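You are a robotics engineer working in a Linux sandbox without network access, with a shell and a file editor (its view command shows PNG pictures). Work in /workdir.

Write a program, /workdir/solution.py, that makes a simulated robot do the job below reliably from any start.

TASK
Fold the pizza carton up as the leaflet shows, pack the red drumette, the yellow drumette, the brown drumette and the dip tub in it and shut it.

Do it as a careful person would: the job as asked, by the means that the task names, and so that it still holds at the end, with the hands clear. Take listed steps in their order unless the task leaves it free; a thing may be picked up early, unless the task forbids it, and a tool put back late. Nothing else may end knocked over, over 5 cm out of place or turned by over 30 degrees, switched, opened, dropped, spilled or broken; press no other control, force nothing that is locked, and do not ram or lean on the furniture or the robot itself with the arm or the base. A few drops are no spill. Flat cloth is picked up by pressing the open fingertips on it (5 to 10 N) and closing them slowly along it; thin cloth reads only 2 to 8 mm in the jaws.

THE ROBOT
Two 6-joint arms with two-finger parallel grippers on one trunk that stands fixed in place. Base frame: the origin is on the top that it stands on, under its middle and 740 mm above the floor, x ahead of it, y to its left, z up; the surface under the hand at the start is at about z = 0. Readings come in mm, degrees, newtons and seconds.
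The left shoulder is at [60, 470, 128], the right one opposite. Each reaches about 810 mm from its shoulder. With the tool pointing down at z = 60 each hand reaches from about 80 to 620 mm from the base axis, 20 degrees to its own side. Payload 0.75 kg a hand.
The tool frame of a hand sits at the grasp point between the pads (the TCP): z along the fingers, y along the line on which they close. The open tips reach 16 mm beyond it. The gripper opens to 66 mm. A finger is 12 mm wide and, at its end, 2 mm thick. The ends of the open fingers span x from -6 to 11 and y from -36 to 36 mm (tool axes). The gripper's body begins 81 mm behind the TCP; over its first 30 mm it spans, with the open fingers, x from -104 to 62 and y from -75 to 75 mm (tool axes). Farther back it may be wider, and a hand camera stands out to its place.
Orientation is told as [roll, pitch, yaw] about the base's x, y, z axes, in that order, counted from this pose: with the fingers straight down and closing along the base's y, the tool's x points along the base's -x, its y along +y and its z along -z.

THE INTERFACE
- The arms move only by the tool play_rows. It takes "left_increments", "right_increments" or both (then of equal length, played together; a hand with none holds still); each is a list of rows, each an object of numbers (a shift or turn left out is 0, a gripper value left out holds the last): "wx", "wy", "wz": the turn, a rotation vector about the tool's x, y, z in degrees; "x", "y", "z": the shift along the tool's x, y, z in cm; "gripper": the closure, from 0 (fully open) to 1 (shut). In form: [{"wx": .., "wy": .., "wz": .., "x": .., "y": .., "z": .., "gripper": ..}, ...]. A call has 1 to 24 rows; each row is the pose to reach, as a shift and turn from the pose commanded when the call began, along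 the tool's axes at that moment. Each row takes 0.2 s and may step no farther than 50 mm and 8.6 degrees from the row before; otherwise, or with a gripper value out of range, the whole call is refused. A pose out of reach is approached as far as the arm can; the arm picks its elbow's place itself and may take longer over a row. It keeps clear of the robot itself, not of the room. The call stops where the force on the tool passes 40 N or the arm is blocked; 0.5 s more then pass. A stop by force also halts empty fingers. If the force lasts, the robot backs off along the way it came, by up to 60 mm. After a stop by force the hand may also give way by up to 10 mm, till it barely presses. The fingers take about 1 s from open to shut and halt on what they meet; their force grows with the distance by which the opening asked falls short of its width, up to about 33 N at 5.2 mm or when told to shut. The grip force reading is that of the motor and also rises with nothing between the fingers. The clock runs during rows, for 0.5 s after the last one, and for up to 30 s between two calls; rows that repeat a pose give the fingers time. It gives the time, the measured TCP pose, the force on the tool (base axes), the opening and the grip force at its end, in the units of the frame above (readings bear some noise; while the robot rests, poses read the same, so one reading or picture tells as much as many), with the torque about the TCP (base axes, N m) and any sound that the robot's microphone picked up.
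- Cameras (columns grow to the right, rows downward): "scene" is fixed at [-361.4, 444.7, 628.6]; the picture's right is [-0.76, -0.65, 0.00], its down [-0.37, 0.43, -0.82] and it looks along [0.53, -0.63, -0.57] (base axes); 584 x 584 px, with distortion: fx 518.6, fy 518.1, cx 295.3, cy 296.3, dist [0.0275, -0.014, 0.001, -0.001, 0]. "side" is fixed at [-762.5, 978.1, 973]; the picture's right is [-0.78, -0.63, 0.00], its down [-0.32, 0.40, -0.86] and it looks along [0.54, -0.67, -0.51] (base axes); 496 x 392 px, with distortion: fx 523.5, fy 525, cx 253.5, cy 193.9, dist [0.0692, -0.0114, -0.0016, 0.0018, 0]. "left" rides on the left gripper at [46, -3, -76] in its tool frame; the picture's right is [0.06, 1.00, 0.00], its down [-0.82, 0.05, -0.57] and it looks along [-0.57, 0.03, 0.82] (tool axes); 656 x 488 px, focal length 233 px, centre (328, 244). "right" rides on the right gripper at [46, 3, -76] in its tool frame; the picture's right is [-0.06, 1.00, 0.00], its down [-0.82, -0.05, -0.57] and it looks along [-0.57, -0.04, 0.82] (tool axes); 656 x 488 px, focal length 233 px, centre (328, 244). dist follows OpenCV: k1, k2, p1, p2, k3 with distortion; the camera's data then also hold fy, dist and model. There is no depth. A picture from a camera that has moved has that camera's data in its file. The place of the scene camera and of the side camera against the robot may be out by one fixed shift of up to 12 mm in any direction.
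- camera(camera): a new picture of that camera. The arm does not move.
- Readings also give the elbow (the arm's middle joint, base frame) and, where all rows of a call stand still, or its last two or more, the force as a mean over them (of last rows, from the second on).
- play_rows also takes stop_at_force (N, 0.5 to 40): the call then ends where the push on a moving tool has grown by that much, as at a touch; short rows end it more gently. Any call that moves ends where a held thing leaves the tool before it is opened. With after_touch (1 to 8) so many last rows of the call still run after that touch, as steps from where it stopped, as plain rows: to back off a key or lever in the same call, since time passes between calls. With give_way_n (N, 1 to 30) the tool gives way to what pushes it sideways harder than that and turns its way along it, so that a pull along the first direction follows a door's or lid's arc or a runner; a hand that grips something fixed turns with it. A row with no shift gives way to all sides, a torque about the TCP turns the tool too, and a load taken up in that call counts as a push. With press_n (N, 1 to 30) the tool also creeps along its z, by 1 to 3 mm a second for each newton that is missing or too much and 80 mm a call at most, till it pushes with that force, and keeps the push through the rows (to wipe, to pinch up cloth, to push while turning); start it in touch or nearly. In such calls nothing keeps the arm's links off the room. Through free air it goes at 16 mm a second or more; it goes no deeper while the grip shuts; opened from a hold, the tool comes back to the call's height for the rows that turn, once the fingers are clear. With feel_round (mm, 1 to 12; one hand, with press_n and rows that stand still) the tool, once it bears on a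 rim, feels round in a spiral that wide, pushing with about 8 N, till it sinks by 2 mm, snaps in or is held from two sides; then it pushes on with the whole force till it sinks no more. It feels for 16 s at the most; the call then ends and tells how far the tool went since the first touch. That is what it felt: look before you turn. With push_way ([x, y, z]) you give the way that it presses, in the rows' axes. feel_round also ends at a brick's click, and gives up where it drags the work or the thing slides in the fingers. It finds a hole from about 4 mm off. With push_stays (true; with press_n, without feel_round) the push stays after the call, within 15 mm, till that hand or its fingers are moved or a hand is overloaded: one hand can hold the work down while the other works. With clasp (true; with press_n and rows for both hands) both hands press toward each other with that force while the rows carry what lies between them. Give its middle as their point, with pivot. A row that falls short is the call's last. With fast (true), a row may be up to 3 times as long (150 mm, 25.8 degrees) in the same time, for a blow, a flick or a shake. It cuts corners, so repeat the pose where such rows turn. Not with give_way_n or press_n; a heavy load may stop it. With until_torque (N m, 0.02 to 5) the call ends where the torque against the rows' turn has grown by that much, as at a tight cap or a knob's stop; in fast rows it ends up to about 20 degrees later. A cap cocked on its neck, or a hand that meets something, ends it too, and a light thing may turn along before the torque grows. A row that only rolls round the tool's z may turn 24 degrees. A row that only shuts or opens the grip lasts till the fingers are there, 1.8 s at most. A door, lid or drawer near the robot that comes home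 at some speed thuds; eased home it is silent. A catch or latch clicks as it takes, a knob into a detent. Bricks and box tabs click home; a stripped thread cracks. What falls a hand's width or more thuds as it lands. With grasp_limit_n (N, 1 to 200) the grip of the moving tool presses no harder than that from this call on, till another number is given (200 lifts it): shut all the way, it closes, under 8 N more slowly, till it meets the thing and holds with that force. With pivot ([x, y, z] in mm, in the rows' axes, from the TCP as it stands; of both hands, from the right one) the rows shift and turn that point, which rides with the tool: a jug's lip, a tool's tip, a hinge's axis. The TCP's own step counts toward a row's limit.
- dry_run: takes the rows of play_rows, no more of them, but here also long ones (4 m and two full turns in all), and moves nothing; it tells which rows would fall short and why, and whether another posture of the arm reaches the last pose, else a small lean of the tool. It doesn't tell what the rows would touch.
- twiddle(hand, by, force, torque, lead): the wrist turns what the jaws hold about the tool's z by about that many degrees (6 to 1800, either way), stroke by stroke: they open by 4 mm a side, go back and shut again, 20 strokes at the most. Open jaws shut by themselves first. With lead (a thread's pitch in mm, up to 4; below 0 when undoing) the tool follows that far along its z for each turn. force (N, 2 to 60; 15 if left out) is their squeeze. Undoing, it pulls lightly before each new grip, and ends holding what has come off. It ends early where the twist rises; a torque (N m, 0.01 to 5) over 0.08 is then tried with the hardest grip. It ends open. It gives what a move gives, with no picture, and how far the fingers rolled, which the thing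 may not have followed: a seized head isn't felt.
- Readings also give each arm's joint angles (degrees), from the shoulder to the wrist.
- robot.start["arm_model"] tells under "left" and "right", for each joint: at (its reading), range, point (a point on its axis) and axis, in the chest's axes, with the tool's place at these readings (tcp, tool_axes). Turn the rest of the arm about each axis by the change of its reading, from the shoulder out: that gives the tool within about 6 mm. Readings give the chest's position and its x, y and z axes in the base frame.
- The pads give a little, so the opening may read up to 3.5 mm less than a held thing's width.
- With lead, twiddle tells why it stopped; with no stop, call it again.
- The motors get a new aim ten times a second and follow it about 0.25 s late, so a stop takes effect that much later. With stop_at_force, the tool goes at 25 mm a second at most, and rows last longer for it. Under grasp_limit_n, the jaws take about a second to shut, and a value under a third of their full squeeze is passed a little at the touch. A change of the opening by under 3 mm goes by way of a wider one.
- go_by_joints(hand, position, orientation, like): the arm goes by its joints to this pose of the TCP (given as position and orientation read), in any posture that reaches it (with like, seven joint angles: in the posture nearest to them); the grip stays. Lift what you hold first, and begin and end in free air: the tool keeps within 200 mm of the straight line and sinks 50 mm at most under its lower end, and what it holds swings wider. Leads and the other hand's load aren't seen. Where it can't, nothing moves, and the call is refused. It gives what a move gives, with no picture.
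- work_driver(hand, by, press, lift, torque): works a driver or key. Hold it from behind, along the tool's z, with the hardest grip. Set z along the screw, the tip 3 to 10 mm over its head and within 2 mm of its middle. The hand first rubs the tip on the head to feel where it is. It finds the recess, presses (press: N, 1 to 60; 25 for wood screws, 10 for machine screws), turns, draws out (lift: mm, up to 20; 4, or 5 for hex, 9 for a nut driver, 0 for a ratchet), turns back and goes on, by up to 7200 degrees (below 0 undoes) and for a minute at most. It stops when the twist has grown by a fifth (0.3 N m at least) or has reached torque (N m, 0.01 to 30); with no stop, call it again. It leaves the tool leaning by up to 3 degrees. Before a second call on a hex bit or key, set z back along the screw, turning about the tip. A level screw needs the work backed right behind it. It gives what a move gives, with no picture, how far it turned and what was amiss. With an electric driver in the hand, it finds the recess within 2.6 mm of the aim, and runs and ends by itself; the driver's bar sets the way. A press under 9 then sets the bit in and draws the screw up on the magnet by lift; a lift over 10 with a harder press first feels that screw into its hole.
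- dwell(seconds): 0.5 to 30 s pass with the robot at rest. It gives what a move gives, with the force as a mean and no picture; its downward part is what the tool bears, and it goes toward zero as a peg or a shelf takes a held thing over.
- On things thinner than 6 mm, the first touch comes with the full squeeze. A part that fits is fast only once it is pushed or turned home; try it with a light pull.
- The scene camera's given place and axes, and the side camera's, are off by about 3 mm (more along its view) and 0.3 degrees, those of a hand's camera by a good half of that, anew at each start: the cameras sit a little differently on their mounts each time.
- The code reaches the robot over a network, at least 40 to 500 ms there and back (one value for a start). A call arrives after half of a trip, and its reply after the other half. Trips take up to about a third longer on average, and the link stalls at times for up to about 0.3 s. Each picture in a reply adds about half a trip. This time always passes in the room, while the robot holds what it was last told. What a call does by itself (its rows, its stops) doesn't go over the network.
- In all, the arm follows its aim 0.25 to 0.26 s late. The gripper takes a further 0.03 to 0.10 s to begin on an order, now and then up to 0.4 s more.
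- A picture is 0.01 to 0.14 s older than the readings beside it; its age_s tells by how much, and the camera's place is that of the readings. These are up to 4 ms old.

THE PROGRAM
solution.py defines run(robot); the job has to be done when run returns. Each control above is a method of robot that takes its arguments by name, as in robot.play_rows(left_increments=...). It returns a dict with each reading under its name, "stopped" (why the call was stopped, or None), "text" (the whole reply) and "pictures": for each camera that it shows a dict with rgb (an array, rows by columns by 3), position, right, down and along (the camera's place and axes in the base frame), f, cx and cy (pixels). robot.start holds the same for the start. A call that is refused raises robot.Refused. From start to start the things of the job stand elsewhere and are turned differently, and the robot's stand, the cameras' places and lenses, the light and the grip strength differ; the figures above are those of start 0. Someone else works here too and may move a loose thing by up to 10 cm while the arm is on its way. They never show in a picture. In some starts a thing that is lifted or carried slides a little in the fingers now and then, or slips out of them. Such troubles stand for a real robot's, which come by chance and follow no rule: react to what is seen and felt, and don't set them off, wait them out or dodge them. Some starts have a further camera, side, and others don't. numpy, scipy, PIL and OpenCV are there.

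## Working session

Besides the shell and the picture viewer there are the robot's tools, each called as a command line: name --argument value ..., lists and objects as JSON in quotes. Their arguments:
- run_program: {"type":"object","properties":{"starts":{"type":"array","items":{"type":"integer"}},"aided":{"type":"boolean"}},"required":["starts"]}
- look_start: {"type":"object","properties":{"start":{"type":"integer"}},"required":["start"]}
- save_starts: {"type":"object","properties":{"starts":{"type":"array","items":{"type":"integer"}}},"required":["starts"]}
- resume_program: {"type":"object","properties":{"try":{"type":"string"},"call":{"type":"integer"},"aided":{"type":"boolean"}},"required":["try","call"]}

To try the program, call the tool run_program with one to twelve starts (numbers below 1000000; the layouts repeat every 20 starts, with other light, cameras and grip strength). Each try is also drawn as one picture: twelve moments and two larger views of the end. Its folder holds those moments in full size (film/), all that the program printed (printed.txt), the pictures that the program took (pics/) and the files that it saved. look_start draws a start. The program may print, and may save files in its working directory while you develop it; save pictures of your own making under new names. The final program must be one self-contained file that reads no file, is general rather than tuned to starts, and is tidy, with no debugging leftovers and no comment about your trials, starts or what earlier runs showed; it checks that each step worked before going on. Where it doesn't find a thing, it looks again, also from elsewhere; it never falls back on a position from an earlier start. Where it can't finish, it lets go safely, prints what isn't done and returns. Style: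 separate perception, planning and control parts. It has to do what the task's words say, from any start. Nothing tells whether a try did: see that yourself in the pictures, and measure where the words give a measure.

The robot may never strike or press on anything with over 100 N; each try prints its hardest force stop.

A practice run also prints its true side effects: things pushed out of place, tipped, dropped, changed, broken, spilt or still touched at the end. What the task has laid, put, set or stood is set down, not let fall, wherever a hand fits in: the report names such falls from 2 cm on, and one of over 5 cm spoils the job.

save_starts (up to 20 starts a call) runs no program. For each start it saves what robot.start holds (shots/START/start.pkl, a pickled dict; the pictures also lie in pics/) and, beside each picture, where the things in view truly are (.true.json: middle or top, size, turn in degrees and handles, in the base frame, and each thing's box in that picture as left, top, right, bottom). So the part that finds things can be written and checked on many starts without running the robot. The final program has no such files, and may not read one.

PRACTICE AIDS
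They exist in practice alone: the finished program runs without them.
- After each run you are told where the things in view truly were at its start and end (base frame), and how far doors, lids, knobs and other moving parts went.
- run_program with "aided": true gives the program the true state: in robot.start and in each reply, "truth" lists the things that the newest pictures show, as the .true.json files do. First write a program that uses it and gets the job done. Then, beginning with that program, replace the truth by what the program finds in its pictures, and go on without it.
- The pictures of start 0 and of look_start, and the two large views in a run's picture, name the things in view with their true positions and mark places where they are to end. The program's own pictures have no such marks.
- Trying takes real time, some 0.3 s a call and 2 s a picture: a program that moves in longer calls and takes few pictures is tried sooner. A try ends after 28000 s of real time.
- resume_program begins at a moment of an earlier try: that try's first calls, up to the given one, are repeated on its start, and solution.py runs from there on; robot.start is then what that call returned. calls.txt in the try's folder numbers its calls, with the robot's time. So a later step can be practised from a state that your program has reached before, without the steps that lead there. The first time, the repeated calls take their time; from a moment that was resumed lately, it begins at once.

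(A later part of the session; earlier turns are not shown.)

```bash
cd /workdir && cat p/e_plan.py p/m_arms.py
```

```text
# ======================================================================================
# Planning: where the carton has to stand for each step, and which hand does what
# ======================================================================================

LEAST_EASE = 0.3
LATTICE = np.stack(np.meshgrid(np.arange(15.0, 481, 15), np.arange(-400.0, 331, 15), np.arange(0.0, 360, 5), indexing="ij"), -1)
PLACES = LATTICE.reshape(-1, 3)
HOPELESS = 3000.0


class Option(NamedTuple):
    """A way for one hand to do a step: its telling tool poses as a function of the carton's poses."""
    hand: str
    tools: Callable
    how: object = None
    cost: float = 0.0
    gripper: np.ndarray = None  # the balls' middles in the carton's frame, if they are fixed in it


def fixed_to_carton(hand, tools, how=None, cost=0.0):
    tools = np.array(tools)
    return Option(hand, lambda cartons: cartons[..., None, :, :] @ tools, how, cost, apply(tools, GRIPPER_BALLS[:, :3]))


def leaning_home(hand, tips, yaw, lean, how=None, cost=0.0):
    """Fingertips at points of the carton, the tool turned and leaning with respect to the way to its shoulder."""
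    def tools(cartons):
        points = apply(cartons, tips)
        way = SHOULDER[hand] - points.mean(-2)
        heading = atan2(way[..., 1], way[..., 0])
        rot = pointing(heading + 180 + yaw, lean, heading)[..., None, :, :]
        return pose(points - rot @ FINGERTIP, rot)
    return Option(hand, tools, how, cost + lean)


class Need:
    """What a step needs: room for the carton's points, one of the options and, if there are helpers, one that fits
    with it. If they are in step, the two hands take their poses together, one by one."""

    def __init__(self, points, options, helpers=None, fits=lambda option, helper: True, in_step=False):
        def crowding(option, helper):
            if option.hand == helper.hand or not fits(option, helper):
                return np.inf
            if option.gripper is None or helper.gripper is None:
                return 0.0
            radii = GRIPPER_BALLS[:, 3]
            return self.price(ball_gap((option.gripper, radii), (helper.gripper, radii), in_step) / AT_EASE["apart"])

        self.points, self.options, self.helpers, self.in_step = points, options, helpers, in_step
        self.crowding = np.array([[crowding(option, helper) for helper in helpers] if helpers else [0.0] for option in options])

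    @staticmethod
    def price(ease):
        return np.where(ease >= LEAST_EASE, 250 * (1 - np.minimum(ease, 1)), np.inf)


class Stage(NamedTuple):
    """A part of the job: what it needs, as a function of the panels' angles, and the angles that it leaves."""
    name: str
    need: Callable
    leaves: dict


class Plan(NamedTuple):
    way: np.ndarray  # the carton's places, from where it is to where the step is done
    option: Option
    helper: Option
    ease: float


def place_number(place):
    return int(norm(np.c_[PLACES[:, :2] - place[:2], 3 * wrap(PLACES[:, 2] - place[2])], axis=1).argmin())


def shape_after(stages):
    return {**dict.fromkeys(PANELS, 0.0), **{panel: angle for stage in stages for panel, angle in stage.leaves.items()}}


def handles(angles):
    """The walls by which the carton can be gripped. Without one it can be slid, but not turned."""
    return [name for name in SIDES if angles[name] > 55]


def option_balls(carton, hand, tools):
    return arm_balls(hand, tools(carton), joints_for(hand, tools(carton)))


class Planner:
    """Looks ahead over all stages, in a lattice of places. Things that can be put aside don't count there: the tub,
    and the dish as long as the carton is being folded, if that is asked for."""

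    def __init__(self, room, groups, without_dish=False):
        self.room, self.groups, self.without_dish = room, groups, without_dish
        number = np.arange(len(PLACES)).reshape(LATTICE.shape[:3])
        self.links = np.hstack([[number[:-1].ravel(), number[1:].ravel()], [number[:, :-1].ravel(), number[:, 1:].ravel()],
                                [number.ravel(), np.roll(number, 1, 2).ravel()]])
        self.forget()

    def forget(self):
        self._outlooks, self._prices = {}, {}

    def _absent(self, done):
        return (TUB, "dish") if self.without_dish and not shape_after(done)["back wall"] else (TUB,)

    def _prices_at(self, need, places, but):
        """(numbers of the places that might do, ease and price of each option and each helper there)."""
        def rate(options):
            cartons = flat_pose(places[usable])
            ease = np.array([self.room.ease(option.hand, option.tools(cartons), but) for option in options])
            return ease, np.array([[option.cost] for option in options]) + need.price(ease)

        usable = np.arange(len(places))
        ease, price = rate(need.options)
        usable = np.nonzero(np.isfinite(price).any(0))[0]
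        alone = np.ones((1, len(usable))), np.zeros((1, len(usable)))
        return usable, ease[:, usable], price[:, usable], *(rate(need.helpers) if need.helpers else alone)

    def best(self, need, places, costs, but=()):
        """(cost, place's number, option, helper, ease) of the cheapest way to meet a need at one of these places."""
        found = (np.inf,)
        if not need.options or need.helpers == []:
            return found
        usable, ease, price, helper_ease, helper_price = self._prices_at(need, places, but)
        room = self.room.carton_gap(places[usable], need.points, but) / AT_EASE["gap"]
        prices = price[:, None] + helper_price + need.price(room) + costs[usable]
        hopes = prices + need.crowding[..., None]
        for n in np.argsort(hopes.min((0, 1))):
            balls = functools.cache(functools.partial(option_balls, flat_pose(places[usable[n]])))
            for i, j in sorted(map(tuple, np.argwhere(hopes[..., n] < found[0])), key=lambda pair: hopes[(*pair, n)])[:40]:
                if hopes[i, j, n] < found[0]:
                    option, helper = need.options[i], need.helpers[j] if need.helpers else None
                    apart = ball_gap(balls(*option[:2]), balls(*helper[:2]), need.in_step) / AT_EASE["apart"] if helper else 1
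                    if prices[i, j, n] + need.price(apart) < found[0]:
                        found = (prices[i, j, n] + need.price(apart), usable[n], option, helper,
                                 min(ease[i, n], helper_ease[j, n], room[n], apart))
        return found

    def _spread(self, costs, gaps, turning, least=6):
        """For each place, the least sum of a place's cost and the way from there; and the place before it on that way."""
        toll = np.where(gaps >= least, 4.5 * (1 + np.clip(20.0 - gaps, 0, 30) / 5), np.inf)[self.links].max(0)
        toll[-len(PLACES):] += 0 if turning else np.inf
        free, sources = np.isfinite(toll), np.nonzero(np.isfinite(costs))[0]
        ends = np.hstack([self.links[:, free], [np.full(len(sources), len(PLACES)), sources]])
        graph = sparse.coo_matrix((np.r_[toll[free], costs[sources] + 1], tuple(ends)), (len(PLACES) + 1,) * 2)
        sums, before = csgraph.dijkstra(graph, directed=False, indices=len(PLACES), return_predecessors=True)
        return sums[:-1], before[:-1]

    def _stage_costs(self, stage, done):
        """For each place, the cost of doing a stage there, and all the rest. The arms are tried at a sample of places."""
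        need, absent = stage.need(shape_after(done)), self._absent(done)
        room = need.price(self.room.lattice_gaps(LATTICE, need.points, absent) / AT_EASE["gap"])
        prices = self._prices.setdefault(stage.name, np.full(len(PLACES), np.nan))
        some = np.nonzero(np.isfinite(room) & np.isnan(prices) & (PLACES @ [1, 2, 3] // 15 % 3 == 0))[0]
        prices[some] = np.inf
        for batch in np.array_split(some, len(some) // 2000 + 1) if need.options and need.helpers != [] else []:
            usable, _, price, _, helper_price = self._prices_at(need, PLACES[batch], absent)
            prices[batch[usable]] = (price[:, None] + helper_price + need.crowding[..., None]).min((0, 1))
        return np.fmin(room + prices, HOPELESS) + self.outlook([*done, stage])

    def pending(self, done):
        """The stages that may come next."""
        names = {stage.name for stage in done}
        return next(filter(None, ([stage for stage in group if stage.name not in names] for group in self.groups)), [])

    def _choices(self, done):
        key = frozenset(stage.name for stage in done)
        if key not in self._outlooks:
            shape = shape_after(done)
            gaps = self.room.lattice_gaps(LATTICE, carton_points(shape), self._absent(done))
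            self._outlooks[key] = [(stage, *self._spread(self._stage_costs(stage, done), gaps, handles(shape))) for stage in self.pending(done)]
        return self._outlooks[key]

    def outlook(self, done):
        """For each place, the cost of the rest of the job from there."""
        return np.min([costs for _, costs, _ in self._choices(done)] or [np.zeros(len(PLACES))], 0)

    def next_stage(self, done, place):
        """The stage that is best done next, and the lattice's way to where it is done."""
        way = [place_number(place)]
        stage, _, before = min(self._choices(done), key=lambda choice: choice[1][way[0]])
        while before[way[-1]] < len(PLACES):
            way.append(before[way[-1]])
        return stage, PLACES[way]

    def cost(self, done, place):
        return self.outlook(done)[place_number(place)]

    def swept(self, done, place, count=99):
        """Points (x, y) over which the carton is expected to pass in the next stages."""
        done, points = list(done), [apply(flat_pose(place), carton_points(shape_after(done)))]
        while self.pending(done) and len(points) <= count:
            stage, way = self.next_stage(done, place)
            points.append(apply(flat_pose(way[::-1][::2]), carton_points(shape_after(done))).reshape(-1, 3))
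            done, place = [*done, stage], way[-1]
        return np.vstack(points)[:, :2]

    def plan(self, need, place, angles, outlook, but=()):
        """Where and how a step is best done, in view of what comes after it; None if nowhere."""
        here, turning = place_number(place), handles(angles)
        places = PLACES if turning else PLACES * [1, 1, 0] + place * Z
        near = norm(np.c_[PLACES[:, :2] - PLACES[here, :2], 3 * wrap(PLACES[:, 2] - PLACES[here, 2])], axis=1) < 16
        gaps = self.room.lattice_gaps(LATTICE, carton_points(angles), but)
        ways, before = self._spread(np.where(np.arange(len(PLACES)) == here, 0, np.inf), gaps, turning, min(6, gaps[here] - 2))
        costs = ways + outlook + 110
        found = self.best(need, place[None], outlook[near].min(keepdims=True), but)
        found = found[0], None, *found[2:]
        order = np.nonzero((costs < found[0]) & (self.room.lattice_gaps(LATTICE, need.points, but) >= LEAST_EASE * AT_EASE["gap"]))[0]
        order = order[np.argsort(costs[order])]
        for batch in np.array_split(order, len(order) // 500 + 1):
            if not len(batch) or found[0] < costs[batch[0]] + 60:
                break
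            better = self.best(need, places[batch], costs[batch], but)
            if better[0] < found[0]:
                found = better[0], batch[better[1]], *better[2:]
        if found[0] == np.inf:
            return None
        numbers = [] if found[1] is None else [found[1]]
        while numbers and before[numbers[0]] not in (here, len(PLACES)):
            numbers.insert(0, before[numbers[0]])
        way = np.vstack([place, places[numbers]])
        way[:, 2] = np.unwrap(way[:, 2], period=360)
        return Plan(way, *found[2:])

    def leg(self, way, points, holds):
        """The longest straight move along a way that one of the holds can make: (places, hold)."""
        least = min(8.0, self.room.carton_gap(way, points).min() - 3)
        for end in way[:0:-1]:
            places = np.linspace(way[0], end, int(norm((end - way[0]) * [1, 1, 3]) / 12) + 2)
            if self.room.carton_gap(places, points).min() >= least:
                eases = [self.room.ease(hold.hand, hold.tools(flat_pose(places)).reshape(1, -1, 4, 4))[0] for hold in holds]
                prices = Need.price(np.array(eases)) + [hold.cost for hold in holds]
                if prices.min() < np.inf:
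                    return places, holds[prices.argmin()]
        raise Trouble("no hand can move the carton")

# ======================================================================================
# Control: the arms
# ======================================================================================


def rows_between(a, b, speed, spin):
    """How many rows it takes from one pose to another."""
    way = max(norm(b[:3, 3] - a[:3, 3]) / speed, norm(rotvec(a[:3, :3].T @ b[:3, :3])) / spin)
    return max(1, int(np.ceil(way - 1e-6)))


class Arm:
    """What an arm was last told."""

    def __init__(self, hand, reply):
        self.told = read_tool(reply, hand)
        self.q = read_joints(reply, hand)
        self.way = np.zeros(6)
        self.opening = FULL_OPENING
        self.push = 0.0
        self.bearing = 0.0  # the finger that carries the push: -1, 1, or 0 for both
        self.anchored = False


class Arms:
    """Moves the tools along true poses: allows for the arms' errors, their sag, friction and give."""

    def __init__(self, robot, estimate):
        self.robot, self.estimate, self.reply = robot, estimate, robot.start
        self.arm = {hand: Arm(hand, robot.start) for hand in HANDS}
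        self.clicks = 0

    def reading(self, hand, what):
        return self.reply[f"{hand}_{what}"]

    def joints(self, hand):
        return read_joints(self.reply, hand)

    def tool(self, hand):
        return self.estimate.tool(hand, self.joints(hand))

    def goal(self, hand):
        return self.estimate.tool(hand, self.arm[hand].q)

    def _halt(self, hands, why):
        """A move has ended early: from now on the arms count from where they are."""
        for hand in hands:
            arm = self.arm[hand]
            arm.told, arm.q, arm.push, arm.anchored = read_tool(self.reply, hand), self.joints(hand), 0.0, False
            arm.opening = max(self.reading(hand, "opening"), 0.1)
        raise Trouble(why)

    def _call(self, control, hands, **arguments):
        try:
            self.reply = getattr(self.robot, control)(**arguments)
        except self.robot.Refused as refusal:
            self._halt(hands, str(refusal))

    def _command(self, hand, tool):
        """Rows count from the pose last commanded; a move by joints makes that pose a known one."""
        angles = Rotation.from_matrix(tool[:3, :3] @ TOOL_DOWN).as_euler("xyz", degrees=True)
        self._call("go_by_joints", [hand], hand=hand, position=tool[:3, 3].tolist(), orientation=angles.tolist(),
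                   like=np.insert(self.arm[hand].q, 2, 0.0).tolist())

    def anchor(self, hand):
        arm = self.arm[hand]
        arm.way = np.zeros(6)
        arm.told = tool_pose(hand, arm.q + joint_lag(hand, arm.q, arm.way))
        self._command(hand, arm.told)
        arm.anchored = True

    def _samples(self, hand, steps):
        """(tool pose, opening, push) for each row."""
        arm, rows = self.arm[hand], []
        last = (self.goal(hand), arm.opening, arm.push)
        for step in steps:
            goal = tuple(old if new is None else new for old, new in zip(last, step))
            count = max(rows_between(last[0], goal[0], step.speed, step.spin),
                        int(np.ceil(max((goal[2] - last[2]) / 6, (last[2] - goal[2]) / 12))))
            for share in np.arange(1, count + 1) / count:
                opening = last[1] + (goal[1] - last[1]) * share if last[1] > 0 and goal[1] > 0 else goal[1]
                rows.append((blend(last[0], goal[0], share), opening, last[2] + (goal[2] - last[2]) * share))
            last = goal
        return rows

    def _aims(self, hand, samples):
        """(pose to command, opening) for each row, from what the arm was last told on."""
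        arm = self.arm[hand]
        aims = [(arm.told, arm.opening)]
        for tool, opening, push in samples:
            q = self.estimate.joints(hand, tool)
            arm.way = np.clip(arm.way + (q - arm.q) / 0.15, -1, 1)
            width = opening if opening > 0 else self.reading(hand, "opening")
            give = joint_spring(hand, q, -push * Z, FINGERTIP + arm.bearing * width / 2 * Y)
            arm.told = tool_pose(hand, q + joint_lag(hand, q, arm.way) + give)
            arm.q, arm.opening, arm.push = q, opening, push
            aims.append((arm.told, opening))
        return aims

    @staticmethod
    def _rows(aims):
        rows = []
        for (_, before), (tool, opening) in zip(aims, aims[1:]):
            change = inv(aims[0][0]) @ tool
            row = dict(zip(("wx", "wy", "wz", "x", "y", "z"), np.r_[rotvec(change[:3, :3]), change[:3, 3] / 10].tolist()))
            if abs(opening - before) > 1e-6:
                row["gripper"] = float(np.clip(1 - opening / FULL_OPENING, 0, 1))
            rows.append(row)
        return rows

    def move(self, paths, carrying=False, **options):
        """Plays {hand: steps} together."""
        samples = {hand: self._samples(hand, steps) for hand, steps in paths.items()}
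        count = max(map(len, samples.values()))
        for hand, rows in samples.items():
            rows += rows[-1:] * (count - len(rows))
            if joint_margin(self.estimate.joints(hand, np.array([row[0] for row in rows]))).min() < min(0.5, joint_margin(self.arm[hand].q) - 1):
                raise Trouble(f"the {hand} hand can't reach")
        aims = {hand: self._aims(hand, rows) for hand, rows in samples.items()}
        for i in range(count, 0, -1):
            parts = max(rows_between(rows[i - 1][0], rows[i][0], 48, 8.3) for rows in aims.values())
            for rows in aims.values():
                rows[i:i] = [(blend(rows[i - 1][0], rows[i][0], k / parts), rows[i][1]) for k in range(1, parts)]
        self._play(aims, carrying, options)

    def _play(self, aims, carrying, options):
        done, count = 0, len(next(iter(aims.values()))) - 1
        while done < count:
            rows = {f"{hand}_increments": self._rows(aims[hand][done:done + 25]) for hand in aims}
            self._call("play_rows", aims, **rows, **options)
            self.clicks += (self.reply.get("heard") or "").count("click")
            stopped = self.reply["stopped"]
            if not stopped:
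                done += 24
            elif "left the tool" in stopped and not carrying:  # only card that came off the fingers
                done += int(re.search(r"row (\d+)", stopped).group(1))
                for hand in aims:
                    self._command(hand, aims[hand][done][0])
            else:
                self._halt(aims, stopped)

    def fingertip(self, hand):
        """The tip that carries the push, in the tool's frame."""
        return FINGERTIP + self.arm[hand].bearing * self.reading(hand, "opening") / 2 * Y

    def land(self, hand, steps, level):
        """Ends these steps with a light touch on a surface at this height, and learns the arm's error from it."""
        for push in (5.0, 9.0, 13.0, 17.0, 21.0, 25.0):
            self.move({hand: steps + [Step(push=push), Step()]})
            if self.reading(hand, "wrist_force")[2] > 5.5:
                return self.estimate.touch(hand, self.joints(hand), self.fingertip(hand), level)
            steps = []
        raise Trouble(f"the {hand} hand finds nothing to rest on")

    def push_for(self, hand, force):
        """The push to ask for next, so that the hand comes to press with this force."""
        return max(0.0, self.arm[hand].push + np.clip(0.6 * (force - self.reading(hand, "wrist_force")[2]), -9, 9))

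    def bear(self, hand, force):
        """Presses down where the hand rests, with about this force."""
        for _ in range(6):
            if abs(self.reading(hand, "wrist_force")[2] - force) < 3:
                return
            self.move({hand: [Step(push=self.push_for(hand, force)), Step()]})

    def follow(self, hand, route, opening=None, carrying=False):
        """Goes through free air through these joint angles."""
        if not self.arm[hand].anchored:
            self.anchor(hand)
        steps, last = [], self.arm[hand].q
        for q in route:
            for count in itertools.count(1):
                tools = [self.estimate.tool(hand, between) for between in np.linspace(last, q, count + 1)]
                if all(rows_between(a, b, 38, 7.2) == 1 for a, b in zip(tools, tools[1:])):
                    break
            steps += [Step(tool, opening, speed=45, spin=8) for tool in tools[1:]]
            last = q
        self.move({hand: steps}, carrying)
```

```bash
cd /workdir && cat p/f_moves.py
```

```text
# ======================================================================================
# Planning: the hands' moves for each stage, in the carton's frame
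# ======================================================================================

BERTHS = {"red drumette": (-47, -23, 90), "yellow drumette": (0, -23, -90), "brown drumette": (47, -23, 90), TUB: (24, 47, 90)}
CARRY_HEIGHT = 72.0
BACK_SWING = 104.0


class Step(NamedTuple):
    """A pose, an opening and a downward push to go to; what is None stays as it is."""
    pose: np.ndarray = None
    opening: float = None
    push: float = None
    speed: float = 25.0  # mm a row
    spin: float = 6.0  # degrees a row


def crease_frame(name, angles, along=0.0):
    """On a panel's crease, at the underside of its parent: x across the crease, z to the inside."""
    return panel_frames(angles)[PANELS[name]["parent"]] @ PANELS[name]["crease"] @ pose(along * Y)


def astride(frame, flip, angle, depth, sway=0.0):
    """Fingers on both sides of a panel at this angle, their tips so far from its crease."""
    panel = frame @ pose(CARD / 2 * Z, turn(-Y, angle - 90))
    return panel @ with_tip_at(depth * Z, turn(X, sway) @ pointing(90 * flip))


def between_tips(tip, other, flip, way):
    """Tool pose with the two fingertips at these points, pointing as nearly as it can this way."""
    y = flip * (tip - other) / norm(tip - other)
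    x = np.cross(y, way) / norm(np.cross(y, way))
    return with_tip_at((tip + other) / 2, np.c_[x, y, np.cross(x, y)])


class Pinch(NamedTuple):
    """A hand across a crease: one fingertip on the card inside it, one at the panel's edge."""
    frame: np.ndarray
    flip: int

    def inner(self, roll, opening, x, z=CARD):
        return self.frame @ with_tip_at([x, 0, z], turn(-Y, roll) @ pointing(90 * self.flip), self.flip * opening / 2)

    def outer(self, roll, opening, x, z=0.0):
        return self.inner(roll, -opening, x, z)


def clear_of_carton(options, *shapes):
    """The options with which the gripper's body stays off the carton, as it is folded in these shapes."""
    radii, card = GRIPPER_BALLS[FINGER_BALLS:, 3], cKDTree(carton_points(*shapes))
    return [option for option in options if (card.query(option.gripper[:, FINGER_BALLS:])[0] - radii).min() > 3]


def rests(angles, spots, leans):
    """Ways to rest the fingertips on flat card, at any of these spots."""
    return clear_of_carton([fixed_to_carton(hand, [with_tip_at((*spot, z), pointing(yaw, *lean)) for z in (CARD + 75, CARD)], "rest", lean[0])
                            for hand in HANDS for spot in spots for yaw in (0, 90, 180, 270) for lean in leans(yaw)], angles)


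def holds(angles, upright=False, later=None):
    """A standing wall is a handle; till there is one, the blank is slid with the fingertips."""
    walls = dict.fromkeys(handles(angles), 0.0)
    if angles["inner wall"] > 80:
        walls["front wall"] = 3.3  # it is folded double
    if not walls:
        return rests(angles, [(0, 0), (-40, -40), (40, -40), (-40, 40), (40, 40), (0, 190), (-45, -130), (45, -130)],
                     lambda yaw: [(0, 0), (25, yaw), (25, yaw + 180)])
    found = []
    for (name, inward), flip, along, sway in itertools.product(walls.items(), (1, -1), (0, -45, 45), (0, -20, 20, -40, 40)):
        if abs(along - 0.7 * sway) <= 60:  # else the fingers would lean into a corner
            frame = crease_frame(name, angles, along) @ pose(-inward * X)
            tools = [astride(frame, flip, angle, depth, sway) for angle in [min(angles[name] + 8, 90)] + [91] * upright for depth in (76, 24)]
            found += [fixed_to_carton(hand, tools, name, abs(sway) + abs(along) / 3) for hand in HANDS]
    return clear_of_carton(found, angles, later or angles)


def viewpoint(room, hand, mount, points, card, yaws):
    """The tool pose from which a hand's camera has the best view of these points; None if it has none."""
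    middle = points.mean(0) * [1, 1, 0]
    heading = atan2(*(SHOULDER[hand] - middle)[1::-1])
    back, aside, height, yaw, lean = np.array(list(itertools.product(range(-60, 361, 60), (-70, 0, 70), (110, 170, 230), yaws, (0, 20, 35)))).T
    rot = pointing(heading + 180 + yaw, lean, heading)
    tools = pose(middle + np.c_[back, aside, height] @ turn(Z, heading).T - rot @ FINGERTIP, rot)
    gaps = (cKDTree(card).query(apply(tools, GRIPPER_BALLS[:, :3]))[0] - GRIPPER_BALLS[:, 3]).min(1)
    seen = apply(inv(tools @ mount), points)
    x, y, z = np.moveaxis(seen, -1, 0)
    in_view = (np.abs(x) < 1.3 * z) & (-z < y) & (y < 0.1 * z)
    worth = (in_view * (200 / np.maximum(norm(seen, axis=-1), 200)) ** 2).mean(1) * (1 - np.abs(yaw - np.mean(yaws)) / 500)
    worth *= (room.ease(hand, tools[:, None]) > 0.7) & (gaps > 30)
    return tools[worth.argmax()] if worth.max() > 0.02 else None


def held_need(angles, options, later=None, upright=False, **more):
    """One hand works while the other holds a wall."""
    later = {**angles, **(later or {})}
    return Need(carton_points(angles, later), options, holds(angles, upright, later), **more)


def pinch_need(name, angles):
    """Room to raise a panel; the blank drifts inward on the way."""
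    width, drift = PANEL_WIDTH[name], 10 + max(0.0, 40 - angles[name]) / 2
    alongs = {"side": (20, -20, 50, -50), "wing": (0, -25, 25), "flap": (0, -45, 45)}[name.split()[-1]]
    options = []
    for hand, flip, along in itertools.product(HANDS, (1, -1), alongs):
        frame = crease_frame(name, angles, along)
        pinch = Pinch(frame, flip)
        tools = [pinch.outer(-5, 66, width + 8, 70), pinch.outer(-5, 66, width + 8), pinch.inner(45, 45, -15)]
        if name != "flap":
            tools.append(astride(frame, flip, 142, 14))
        if "wing" in name:
            tools.append(pinch.inner(45, 22, -40))
        options.append(fixed_to_carton(hand, tools, (flip, along), abs(along) / 3))
    points = carton_points(*({**angles, name: angle} for angle in (angles[name], 45, 90, 135)))
    return Need(np.vstack([points, points - drift * crease_frame(name, angles)[:3, 0]]), clear_of_carton(options, angles))


def ear_arc(name, angles):
    """Fingertip points that sweep an ear in. They follow the ear with its side a little short of upright."""
    side = name.split()[0] + " side"
    crease = PANELS[name]["crease"]
    touched = (crease[:3, 3] + 43 * crease[:3, 0]) * [132 / 116, 1, 0]

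    def tip(angle, off):
        return apply(panel_frames({side: max(77, angles[side]), name: angle})[name], touched - off * Z) - 20 * Z

    first, top = max(0.0, angles[name] - 5), 178 if "back" in name else 150
    arc = [tip(first, 30 - first / 10)] + [tip(angle, 8) for angle in np.linspace(first, top, 11)]
    back = [tip(top - 30, 8), tip(top - 60, 8), tip(top - 85, 14)]
    return np.array([arc[0] + 55 * Z, *arc, *back, back[-1] + 55 * Z])


def ear_need(name, angles):
    tips = ear_arc(name, angles)[[0, 1, 5, 8, 12, 16]]
    return held_need(angles, [leaning_home(hand, tips, yaw, lean, (yaw, lean))
                              for hand in HANDS for yaw in (-90, -45, 0, 45, 90) for lean in (0, 20)])


def front_point(wall, bend, far, off):
    """The point so far along the inner wall and so far off its outer face. The wall top's crease gives first."""
    top = min(bend - min(bend / 2, 12), 88)
    return apply(panel_frames({"front wall": wall, "wall top": top, "inner wall": bend - top})["inner wall"], [0, -141.2 - far, -off])


def front_lift(flip, along, steepest):
    """Tool poses with which one finger gets under the front's edge, swings the front wall up and creases the wall top."""
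    def under(wall, bend=0.0, off=0.0):
        slope = np.clip(0.8 * wall + 0.25 * bend + 12, 52, steepest)
        _, y, z = front_point(wall, bend, 34, off + 12 * max(0.0, sin(slope - 6 - wall - bend)))
        return pinch.outer(slope - 90, 60, -86.5 - y, max(4.0, z))

    pinch = Pinch(crease_frame("front wall", {}, along), flip)
    ready = pinch.outer(-38, 60, 116, 4)
    return np.array([shifted(ready, 50 * Z), ready, *(under(wall, min(wall / 2, 14)) for wall in range(0, 91, 10)),
                     *(under(93, bend) for bend in (35, 55, 72, 86)), under(88, 60), under(65, 42), under(46, 36, 22)])


def lift_need(angles):
    options = [fixed_to_carton(hand, front_lift(*how)[[0, 1, 2, 6, 11, 15, 18]], how, abs(how[1]) / 3)
               for hand in HANDS for how in itertools.product((1, -1), (0, -42, 42), (58, 90))]
    return held_need(angles, options, {"front wall": 45}, upright=True)


def front_roll(angles, flip, sign):
    """Steps with which one finger rolls the inner wall over. The other first pushes the nearer side upright, so that
    its ear sinks under the wall top, and then goes round to back the front wall."""
    def step(wall, bend, far, off, lean, other=None):
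        tip = front_point(wall, bend, far, off) + 62 * sign * X
        other = tip + [57 * sign, 3, -27] if other is None else np.array(other) * [sign, 1, 1]
        return Step(between_tips(tip, other, flip, turn(X, lean) @ -Z), norm(tip - other), speed=7)

    wall, bend = angles["front wall"], angles["wall top"] + angles["inner wall"]
    touch = step(wall, bend, 18, 6, np.clip(70 - 0.6 * (wall + bend), 14, 38))
    return [touch._replace(pose=shifted(touch.pose, [0, -30, 50]), speed=25),
            touch._replace(pose=shifted(touch.pose, [0, -24, 0]), speed=15), touch,
            step(65, bend + 10, 16, 3, 14), step(78, 56, 16, 2, 6), step(89, 68, 18, 1, 0),
            step(89, 70, 19, 1, 0, (92, -62, 38)), step(90, 85, 24, 0, 0, (92, -60, 37)), step(90, 103, 27, 0, 0, (92, -60, 34)),
            step(90, 120, 28, 2, 0, (94, -62, 30)), step(90, 122, 28, 2, 0, (103, -82, 30)), step(90, 123, 28, 1, 0, (95, -100, 30)),
            step(90, 125, 28, 1, 0, (77, -99, 30)), step(90, 135, 33, 1, 0, (63, -93, 26)), step(90, 144, 38, 1, 0, (62, -91, 20)),
            step(90, 152, 42, 1, 0, (62, -91, 15)), step(90, 160, 44, 1, 0, (62, -92, 12))]


def front_grip(flip, sign, depth):
    return astride(crease_frame("front wall", {}, 62 * sign) @ pose(-1.5 * X), flip, 100 if depth < 20 else 90, depth)


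def roll_need(angles):
    def tools(flip, sign):
        steps = front_roll(angles, flip, sign)
        return [steps[i].pose for i in (0, 1, 4, 6, 9, 11, 16)] + [front_grip(flip, sign, depth) for depth in (8, 70)]

    options = [fixed_to_carton(hand, tools(flip, sign), (flip, sign)) for hand in HANDS for flip in (1, -1) for sign in (1, -1)]
    return held_need(angles, options, upright=True, fits=lambda option, hold: hold.how == SIDES[option.how[1] > 0])


def press_need(angles):
    return Need(carton_points(angles), [
        fixed_to_carton(hand, [with_tip_at((x, -83, z), turn(Y, sway) @ pointing(yaw)) for z in (90, 51)], cost=abs(x) + abs(sway))
        for hand in HANDS for x in (0, -30, 30) for yaw in (90, -90) for sway in (0, -20, 20)])


def back_lift(angles, flip, along):
    """Tool poses with which one finger gets under the flap and swings the lid up by it."""
    pinch, flap = Pinch(crease_frame("back wall", {}, along), flip), angles["flap"]

    def under(swing, off=0.0):
        slope, lid = np.clip(0.5 * swing + 50, 52, 100), max(min(swing / 4, 10), swing - 91)
        shape = {"back wall": swing - lid, "lid": lid, "flap": flap + min(swing, 6)}
        off += 18 * max(0.0, sin(slope - 6 - swing - flap))
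        _, y, z = apply(panel_frames(shape)["flap"], [0, 316, -off])
        return pinch.outer(slope - 90, 56, y - 86.5, max(4.0, z))

    ready, rest = shifted(under(0), 24 * Y), springs_back_to(90) + springs_back_to(BACK_SWING - 90)
    return np.array([shifted(ready, 50 * Z), ready, *map(under, np.linspace(0, BACK_SWING, 15)),
                     *map(under, np.linspace(BACK_SWING, rest, 7)[1:]), under(rest - 4, 25)])


def back_need(angles):
    options = [fixed_to_carton(hand, back_lift(angles, flip, along)[[0, 1, 2, 6, 10, 13, 16]], (flip, along), abs(along) / 3)
               for hand in HANDS for flip in (1, -1) for along in (0, -50, 50)]
    shapes = [{**angles, "back wall": wall, "lid": lid} for wall, lid in ((0, 0), (25, 0), (55, 0), (90, BACK_SWING - 90))]
    pins = rests(shapes[-1], [(0, 10), (-40, 10), (40, 10)], lambda yaw: [(20, -90), (25, -45), (25, -135), (30, -10), (30, -170)])
    return Need(carton_points(*shapes), options, pins)


def grips(name):
    """(tool pose in the thing's frame, cost): across the thick end of a drumette, or across the tub."""
    tip = (0, 0, 13) if name == TUB else (-17, 0, 6)
    return [(with_tip_at(tip, turn(Y, sway) @ pointing(yaw)), abs(sway)) for yaw in (0, 180) for sway in (0, -18, 18, -32, 32)]


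def picks(room, name, thing, card=np.empty((0, 3))):
    """The ways to pick a thing up, clear of these points of the carton: (hand, turn about the thing, grip, cost)."""
    found = []
    for hand, spun, (grip, cost) in itertools.product(HANDS, range(0, 360, 30) if name == TUB else [0], grips(name)):
        tool = thing @ pose(rot=turn(Z, spun)) @ grip
        ease = room.ease(hand, np.array([[shifted(tool, CARRY_HEIGHT * Z), tool]]), (name, "dish"))[0]
        gap = (cdist(card, apply(tool, GRIPPER_BALLS[:, :3])) - GRIPPER_BALLS[:, 3]).min(initial=99)
        found.append((hand, spun, grip, cost + Need.price(min(ease, gap / AT_EASE["gap"]))))
    return sorted((pick for pick in found if pick[3] < np.inf), key=lambda pick: pick[3])


def pack_need(name, ways_to_pick, angles):
    x, y, yaw = BERTHS[name]
    best = {}
    for (hand, spun, grip, cost), about in itertools.product(ways_to_pick[::-1], (0, 180)):
        tool = pose((x, y, CARD), turn(Z, yaw + about)) @ grip
        best[hand, about, grip.tobytes()] = fixed_to_carton(hand, [shifted(tool, CARRY_HEIGHT * Z), tool], (spun, grip), cost + about / 10)
    points = carton_points(angles)
    elbow_room = points[np.abs(points[:, 1]) < 90] * [1.2, 1.2, 1]
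    return Need(np.vstack([points, elbow_room]), clear_of_carton(best.values(), angles))


def tub_move(room, tub, card, swept):
    """(way to pick it, tool pose where it is put): takes the tub far from where the carton will pass."""
    spots = np.array(list(itertools.product(range(0, 561, 25), range(-550, 601, 25), [0])), float)
    free = np.minimum(cKDTree(swept).query(spots[:, :2])[0], 1.5 * room.gap(spots + 20 * Z, (TUB,)))
    costs = 0.05 * norm(spots - tub[:3, 3], axis=1) - np.minimum(free, 130)
    spots, costs = spots[free > 50], costs[free > 50]
    found, seen = (np.inf,), set()
    for hand, spun, grip, cost in picks(room, TUB, tub, card):
        if (hand, grip.tobytes()) not in seen and len(spots):
            seen.add((hand, grip.tobytes()))
            for about in range(0, 360, 30):
                tools = pose(spots, turn(Z, about)) @ grip
                ease = room.ease(hand, np.stack([pose(CARRY_HEIGHT * Z) @ tools, tools], 1), (TUB,))
                prices = costs + (cost + Need.price(ease)) / 4
                if prices.min() < found[0]:
                    found = prices.min(), (hand, spun, grip), tools[prices.argmin()]
    return found[1:]


def dish_drags(room, dish, shifts):
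    """For each shift of the dish: (cost, hand, fingertips' pose in its frame), with the tips between the drumettes."""
    found = [(np.inf, None, None)] * len(shifts)
    for hand, y, yaw, lean in itertools.product(HANDS, (-31, 31), (90, -90), (0, -20, 20)):
        above, down = (with_tip_at((0, y, DISH_FLOOR + z), pointing(yaw, lean)) for z in (75, 0))
        tools = pose(shifts[:, None] * np.array([0, 0, 0.5, 1, 1])[:, None]) @ dish @ np.array([above, down, down, down, above])
        costs = abs(lean) + Need.price(room.ease(hand, tools, ("dish",)))
        found = [min(old, (cost, hand, down), key=lambda drag: drag[0]) for old, cost in zip(found, costs)]
    return found


def dish_points():
    return np.array(list(itertools.product(np.linspace(-62, 62, 6), np.linspace(-100, 100, 9), [12])))


def dish_shift(room, dish, card, swept):
    """The shift that takes the dish, in a straight line, far from where the carton will pass."""
    shifts = np.array(list(itertools.product(range(-200, 401, 25), range(-100, 501, 25), [0])), float)
    passed = apply(dish, dish_points()) + shifts[:, None, None] * np.linspace(0.1, 1, 10)[:, None, None]
    gaps = np.minimum(room.gap(passed, ("dish",)), cKDTree(card[:, :2]).query(passed[..., :2])[0]).min((1, 2))
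    able = (gaps > 12) & (passed[:, -1, :, 0].min(1) > TABLE_EDGE + 20)
    free = cKDTree(swept).query(passed[able, -1, :, :2])[0].min(1)
    costs = 0.05 * norm(shifts[able], axis=1) - np.minimum(free, 110) + [drag[0] / 4 for drag in dish_drags(room, dish, shifts[able])]
    return shifts[able][costs.argmin()] if np.isfinite(costs).any() else None


def flap_point(wall, lid, flap, x, off):
    """A point off the flap's outer face, two thirds of the way to its edge."""
    return apply(panel_frames({"back wall": wall, "lid": lid, "flap": flap})["flap"], [x, 322, -off])


def lid_swing(angles, x, yaw, lean, towards):
    """Steps with which the rear hand swings the lid over by its flap, and later stands behind the back wall."""
    def step(tip, share=1.0, speed=16):
        return Step(with_tip_at(tip, pointing(yaw, lean * share, towards)), speed=speed)

    wall, lid, flap = (angles[name] for name in ("back wall", "lid", "flap"))
    shapes = [*np.linspace((wall, lid), (90, min(lid + 14, 48)), 6), *np.linspace((90, min(lid + 14, 48)), (90, 62), 5)[1:]]
    ready = flap_point(wall, lid, flap, -1.3 * x, 28)
    swing = [step(ready + 50 * Z, 0), step(ready, 0)]
    swing += [step(flap_point(*shape, flap + 6, -1.3 * x, 4), share) for shape, share in zip(shapes, np.linspace(0, 1, 10))]
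    back = [step((-1.3 * x, -55, 155)), step((0, 70, 110)), step((x, 108, 75)), step((x, 106, 30), speed=12), step((x, 93, 30), speed=4)]
    return swing, back


def flap_tuck(angles, x, flip, sway):
    """Steps with which the front hand rests on the front wall, takes the lid over, pokes the flap in behind the
    inner wall, and presses the lid down with its other finger."""
    def step(tip, lean, opening, speed):
        rot = turn(Y, sway) @ turn(X, lean) @ pointing(90 - 90 * flip)
        return Step(with_tip_at(tip, rot, -flip * opening / 2), opening, speed=speed)

    flap = angles["flap"]
    rest = [step((x, -85, z), 40, 3, speed) for z, speed in ((95, 25), (59, 12), (51, 3))]
    take = [step((x, -122, 72), 38, 10, 14), step((x, -130, 125), 34, 25, 14), step(flap_point(90, 62, flap, x, 22), 30, 46, 14),
            step(flap_point(90, 64, flap + 9, x, 1), 30, 46, 5)]
    tuck = [step(flap_point(90, lid, angle, x, 1), 30, 46, 4) for lid, angle in ((65, 72), (67, 86), (69, 100), (72, 110), (76, 110), (79, 106))]
    press = [step((x, y, z), lean, 40, 4) for y, z, lean in ((-79, 55, 24), (-84, 57, 12), (-86, 59, -4))]
    return rest, take, tuck, press


def shut_need(angles):
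    options, helpers = [], []
    for x in (-40, 40):
        for yaw, leaning in itertools.product((0, 90, 180, 270), ((18, 90), (25, 90 + x), (25, 90 + 2 * x))):
            swing, back = lid_swing(angles, x, yaw, *leaning)
            steps = swing[0], swing[1], swing[7], swing[-1], swing[-1], back[-1], back[-1]
            options += [fixed_to_carton(hand, [step.pose for step in steps], (x, yaw, *leaning), leaning[0]) for hand in HANDS]
        for flip, sway in itertools.product((1, -1), (0, -22, 22)):
            rest, take, tuck, press = flap_tuck(angles, x, flip, sway)
            steps = rest[0], rest[2], rest[2], rest[2], take[2], tuck[3], press[-1]
            helpers += [fixed_to_carton(hand, [step.pose for step in steps], (x, flip, sway), abs(sway)) for hand in HANDS]
    shapes = [angles] + [{**angles, "back wall": wall, "lid": lid} for wall, lid in ((60, 10), (90, 15), (90, 60))]
    return Need(carton_points(*shapes), options, helpers, lambda option, helper: option.how[0] == helper.how[0], in_step=True)


def leaflet_stages(ways_to_pick):
    """The job's stages in the leaflet's order; within a group the order is free."""
    def panels(names, need, angle):
        return [Stage(name, functools.partial(need, name), {name: angle}) for name in names]

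    def packing(name):
        return [Stage(name, lambda angles: pack_need(name, ways_to_pick(name), angles), {})]

    return [panels(SIDES, pinch_need, 70), panels(FRONT_EARS, ear_need, 72),
            [Stage("front wall", lift_need, {"front wall": 46, "wall top": 33})],
            [Stage("inner wall", roll_need, dict.fromkeys(LOCKED, 90))], [Stage("tabs", press_need, {})],
            panels(("right back ear", "left back ear"), ear_need, 88),
            panels(("right wing", "left wing"), pinch_need, 96) + panels(["flap"], pinch_need, 45),
            [Stage("back wall", back_need, {"back wall": 30})], *map(packing, BERTHS),
            [Stage("lid", shut_need, {"back wall": 88, "lid": 90, "flap": 88})]]
```

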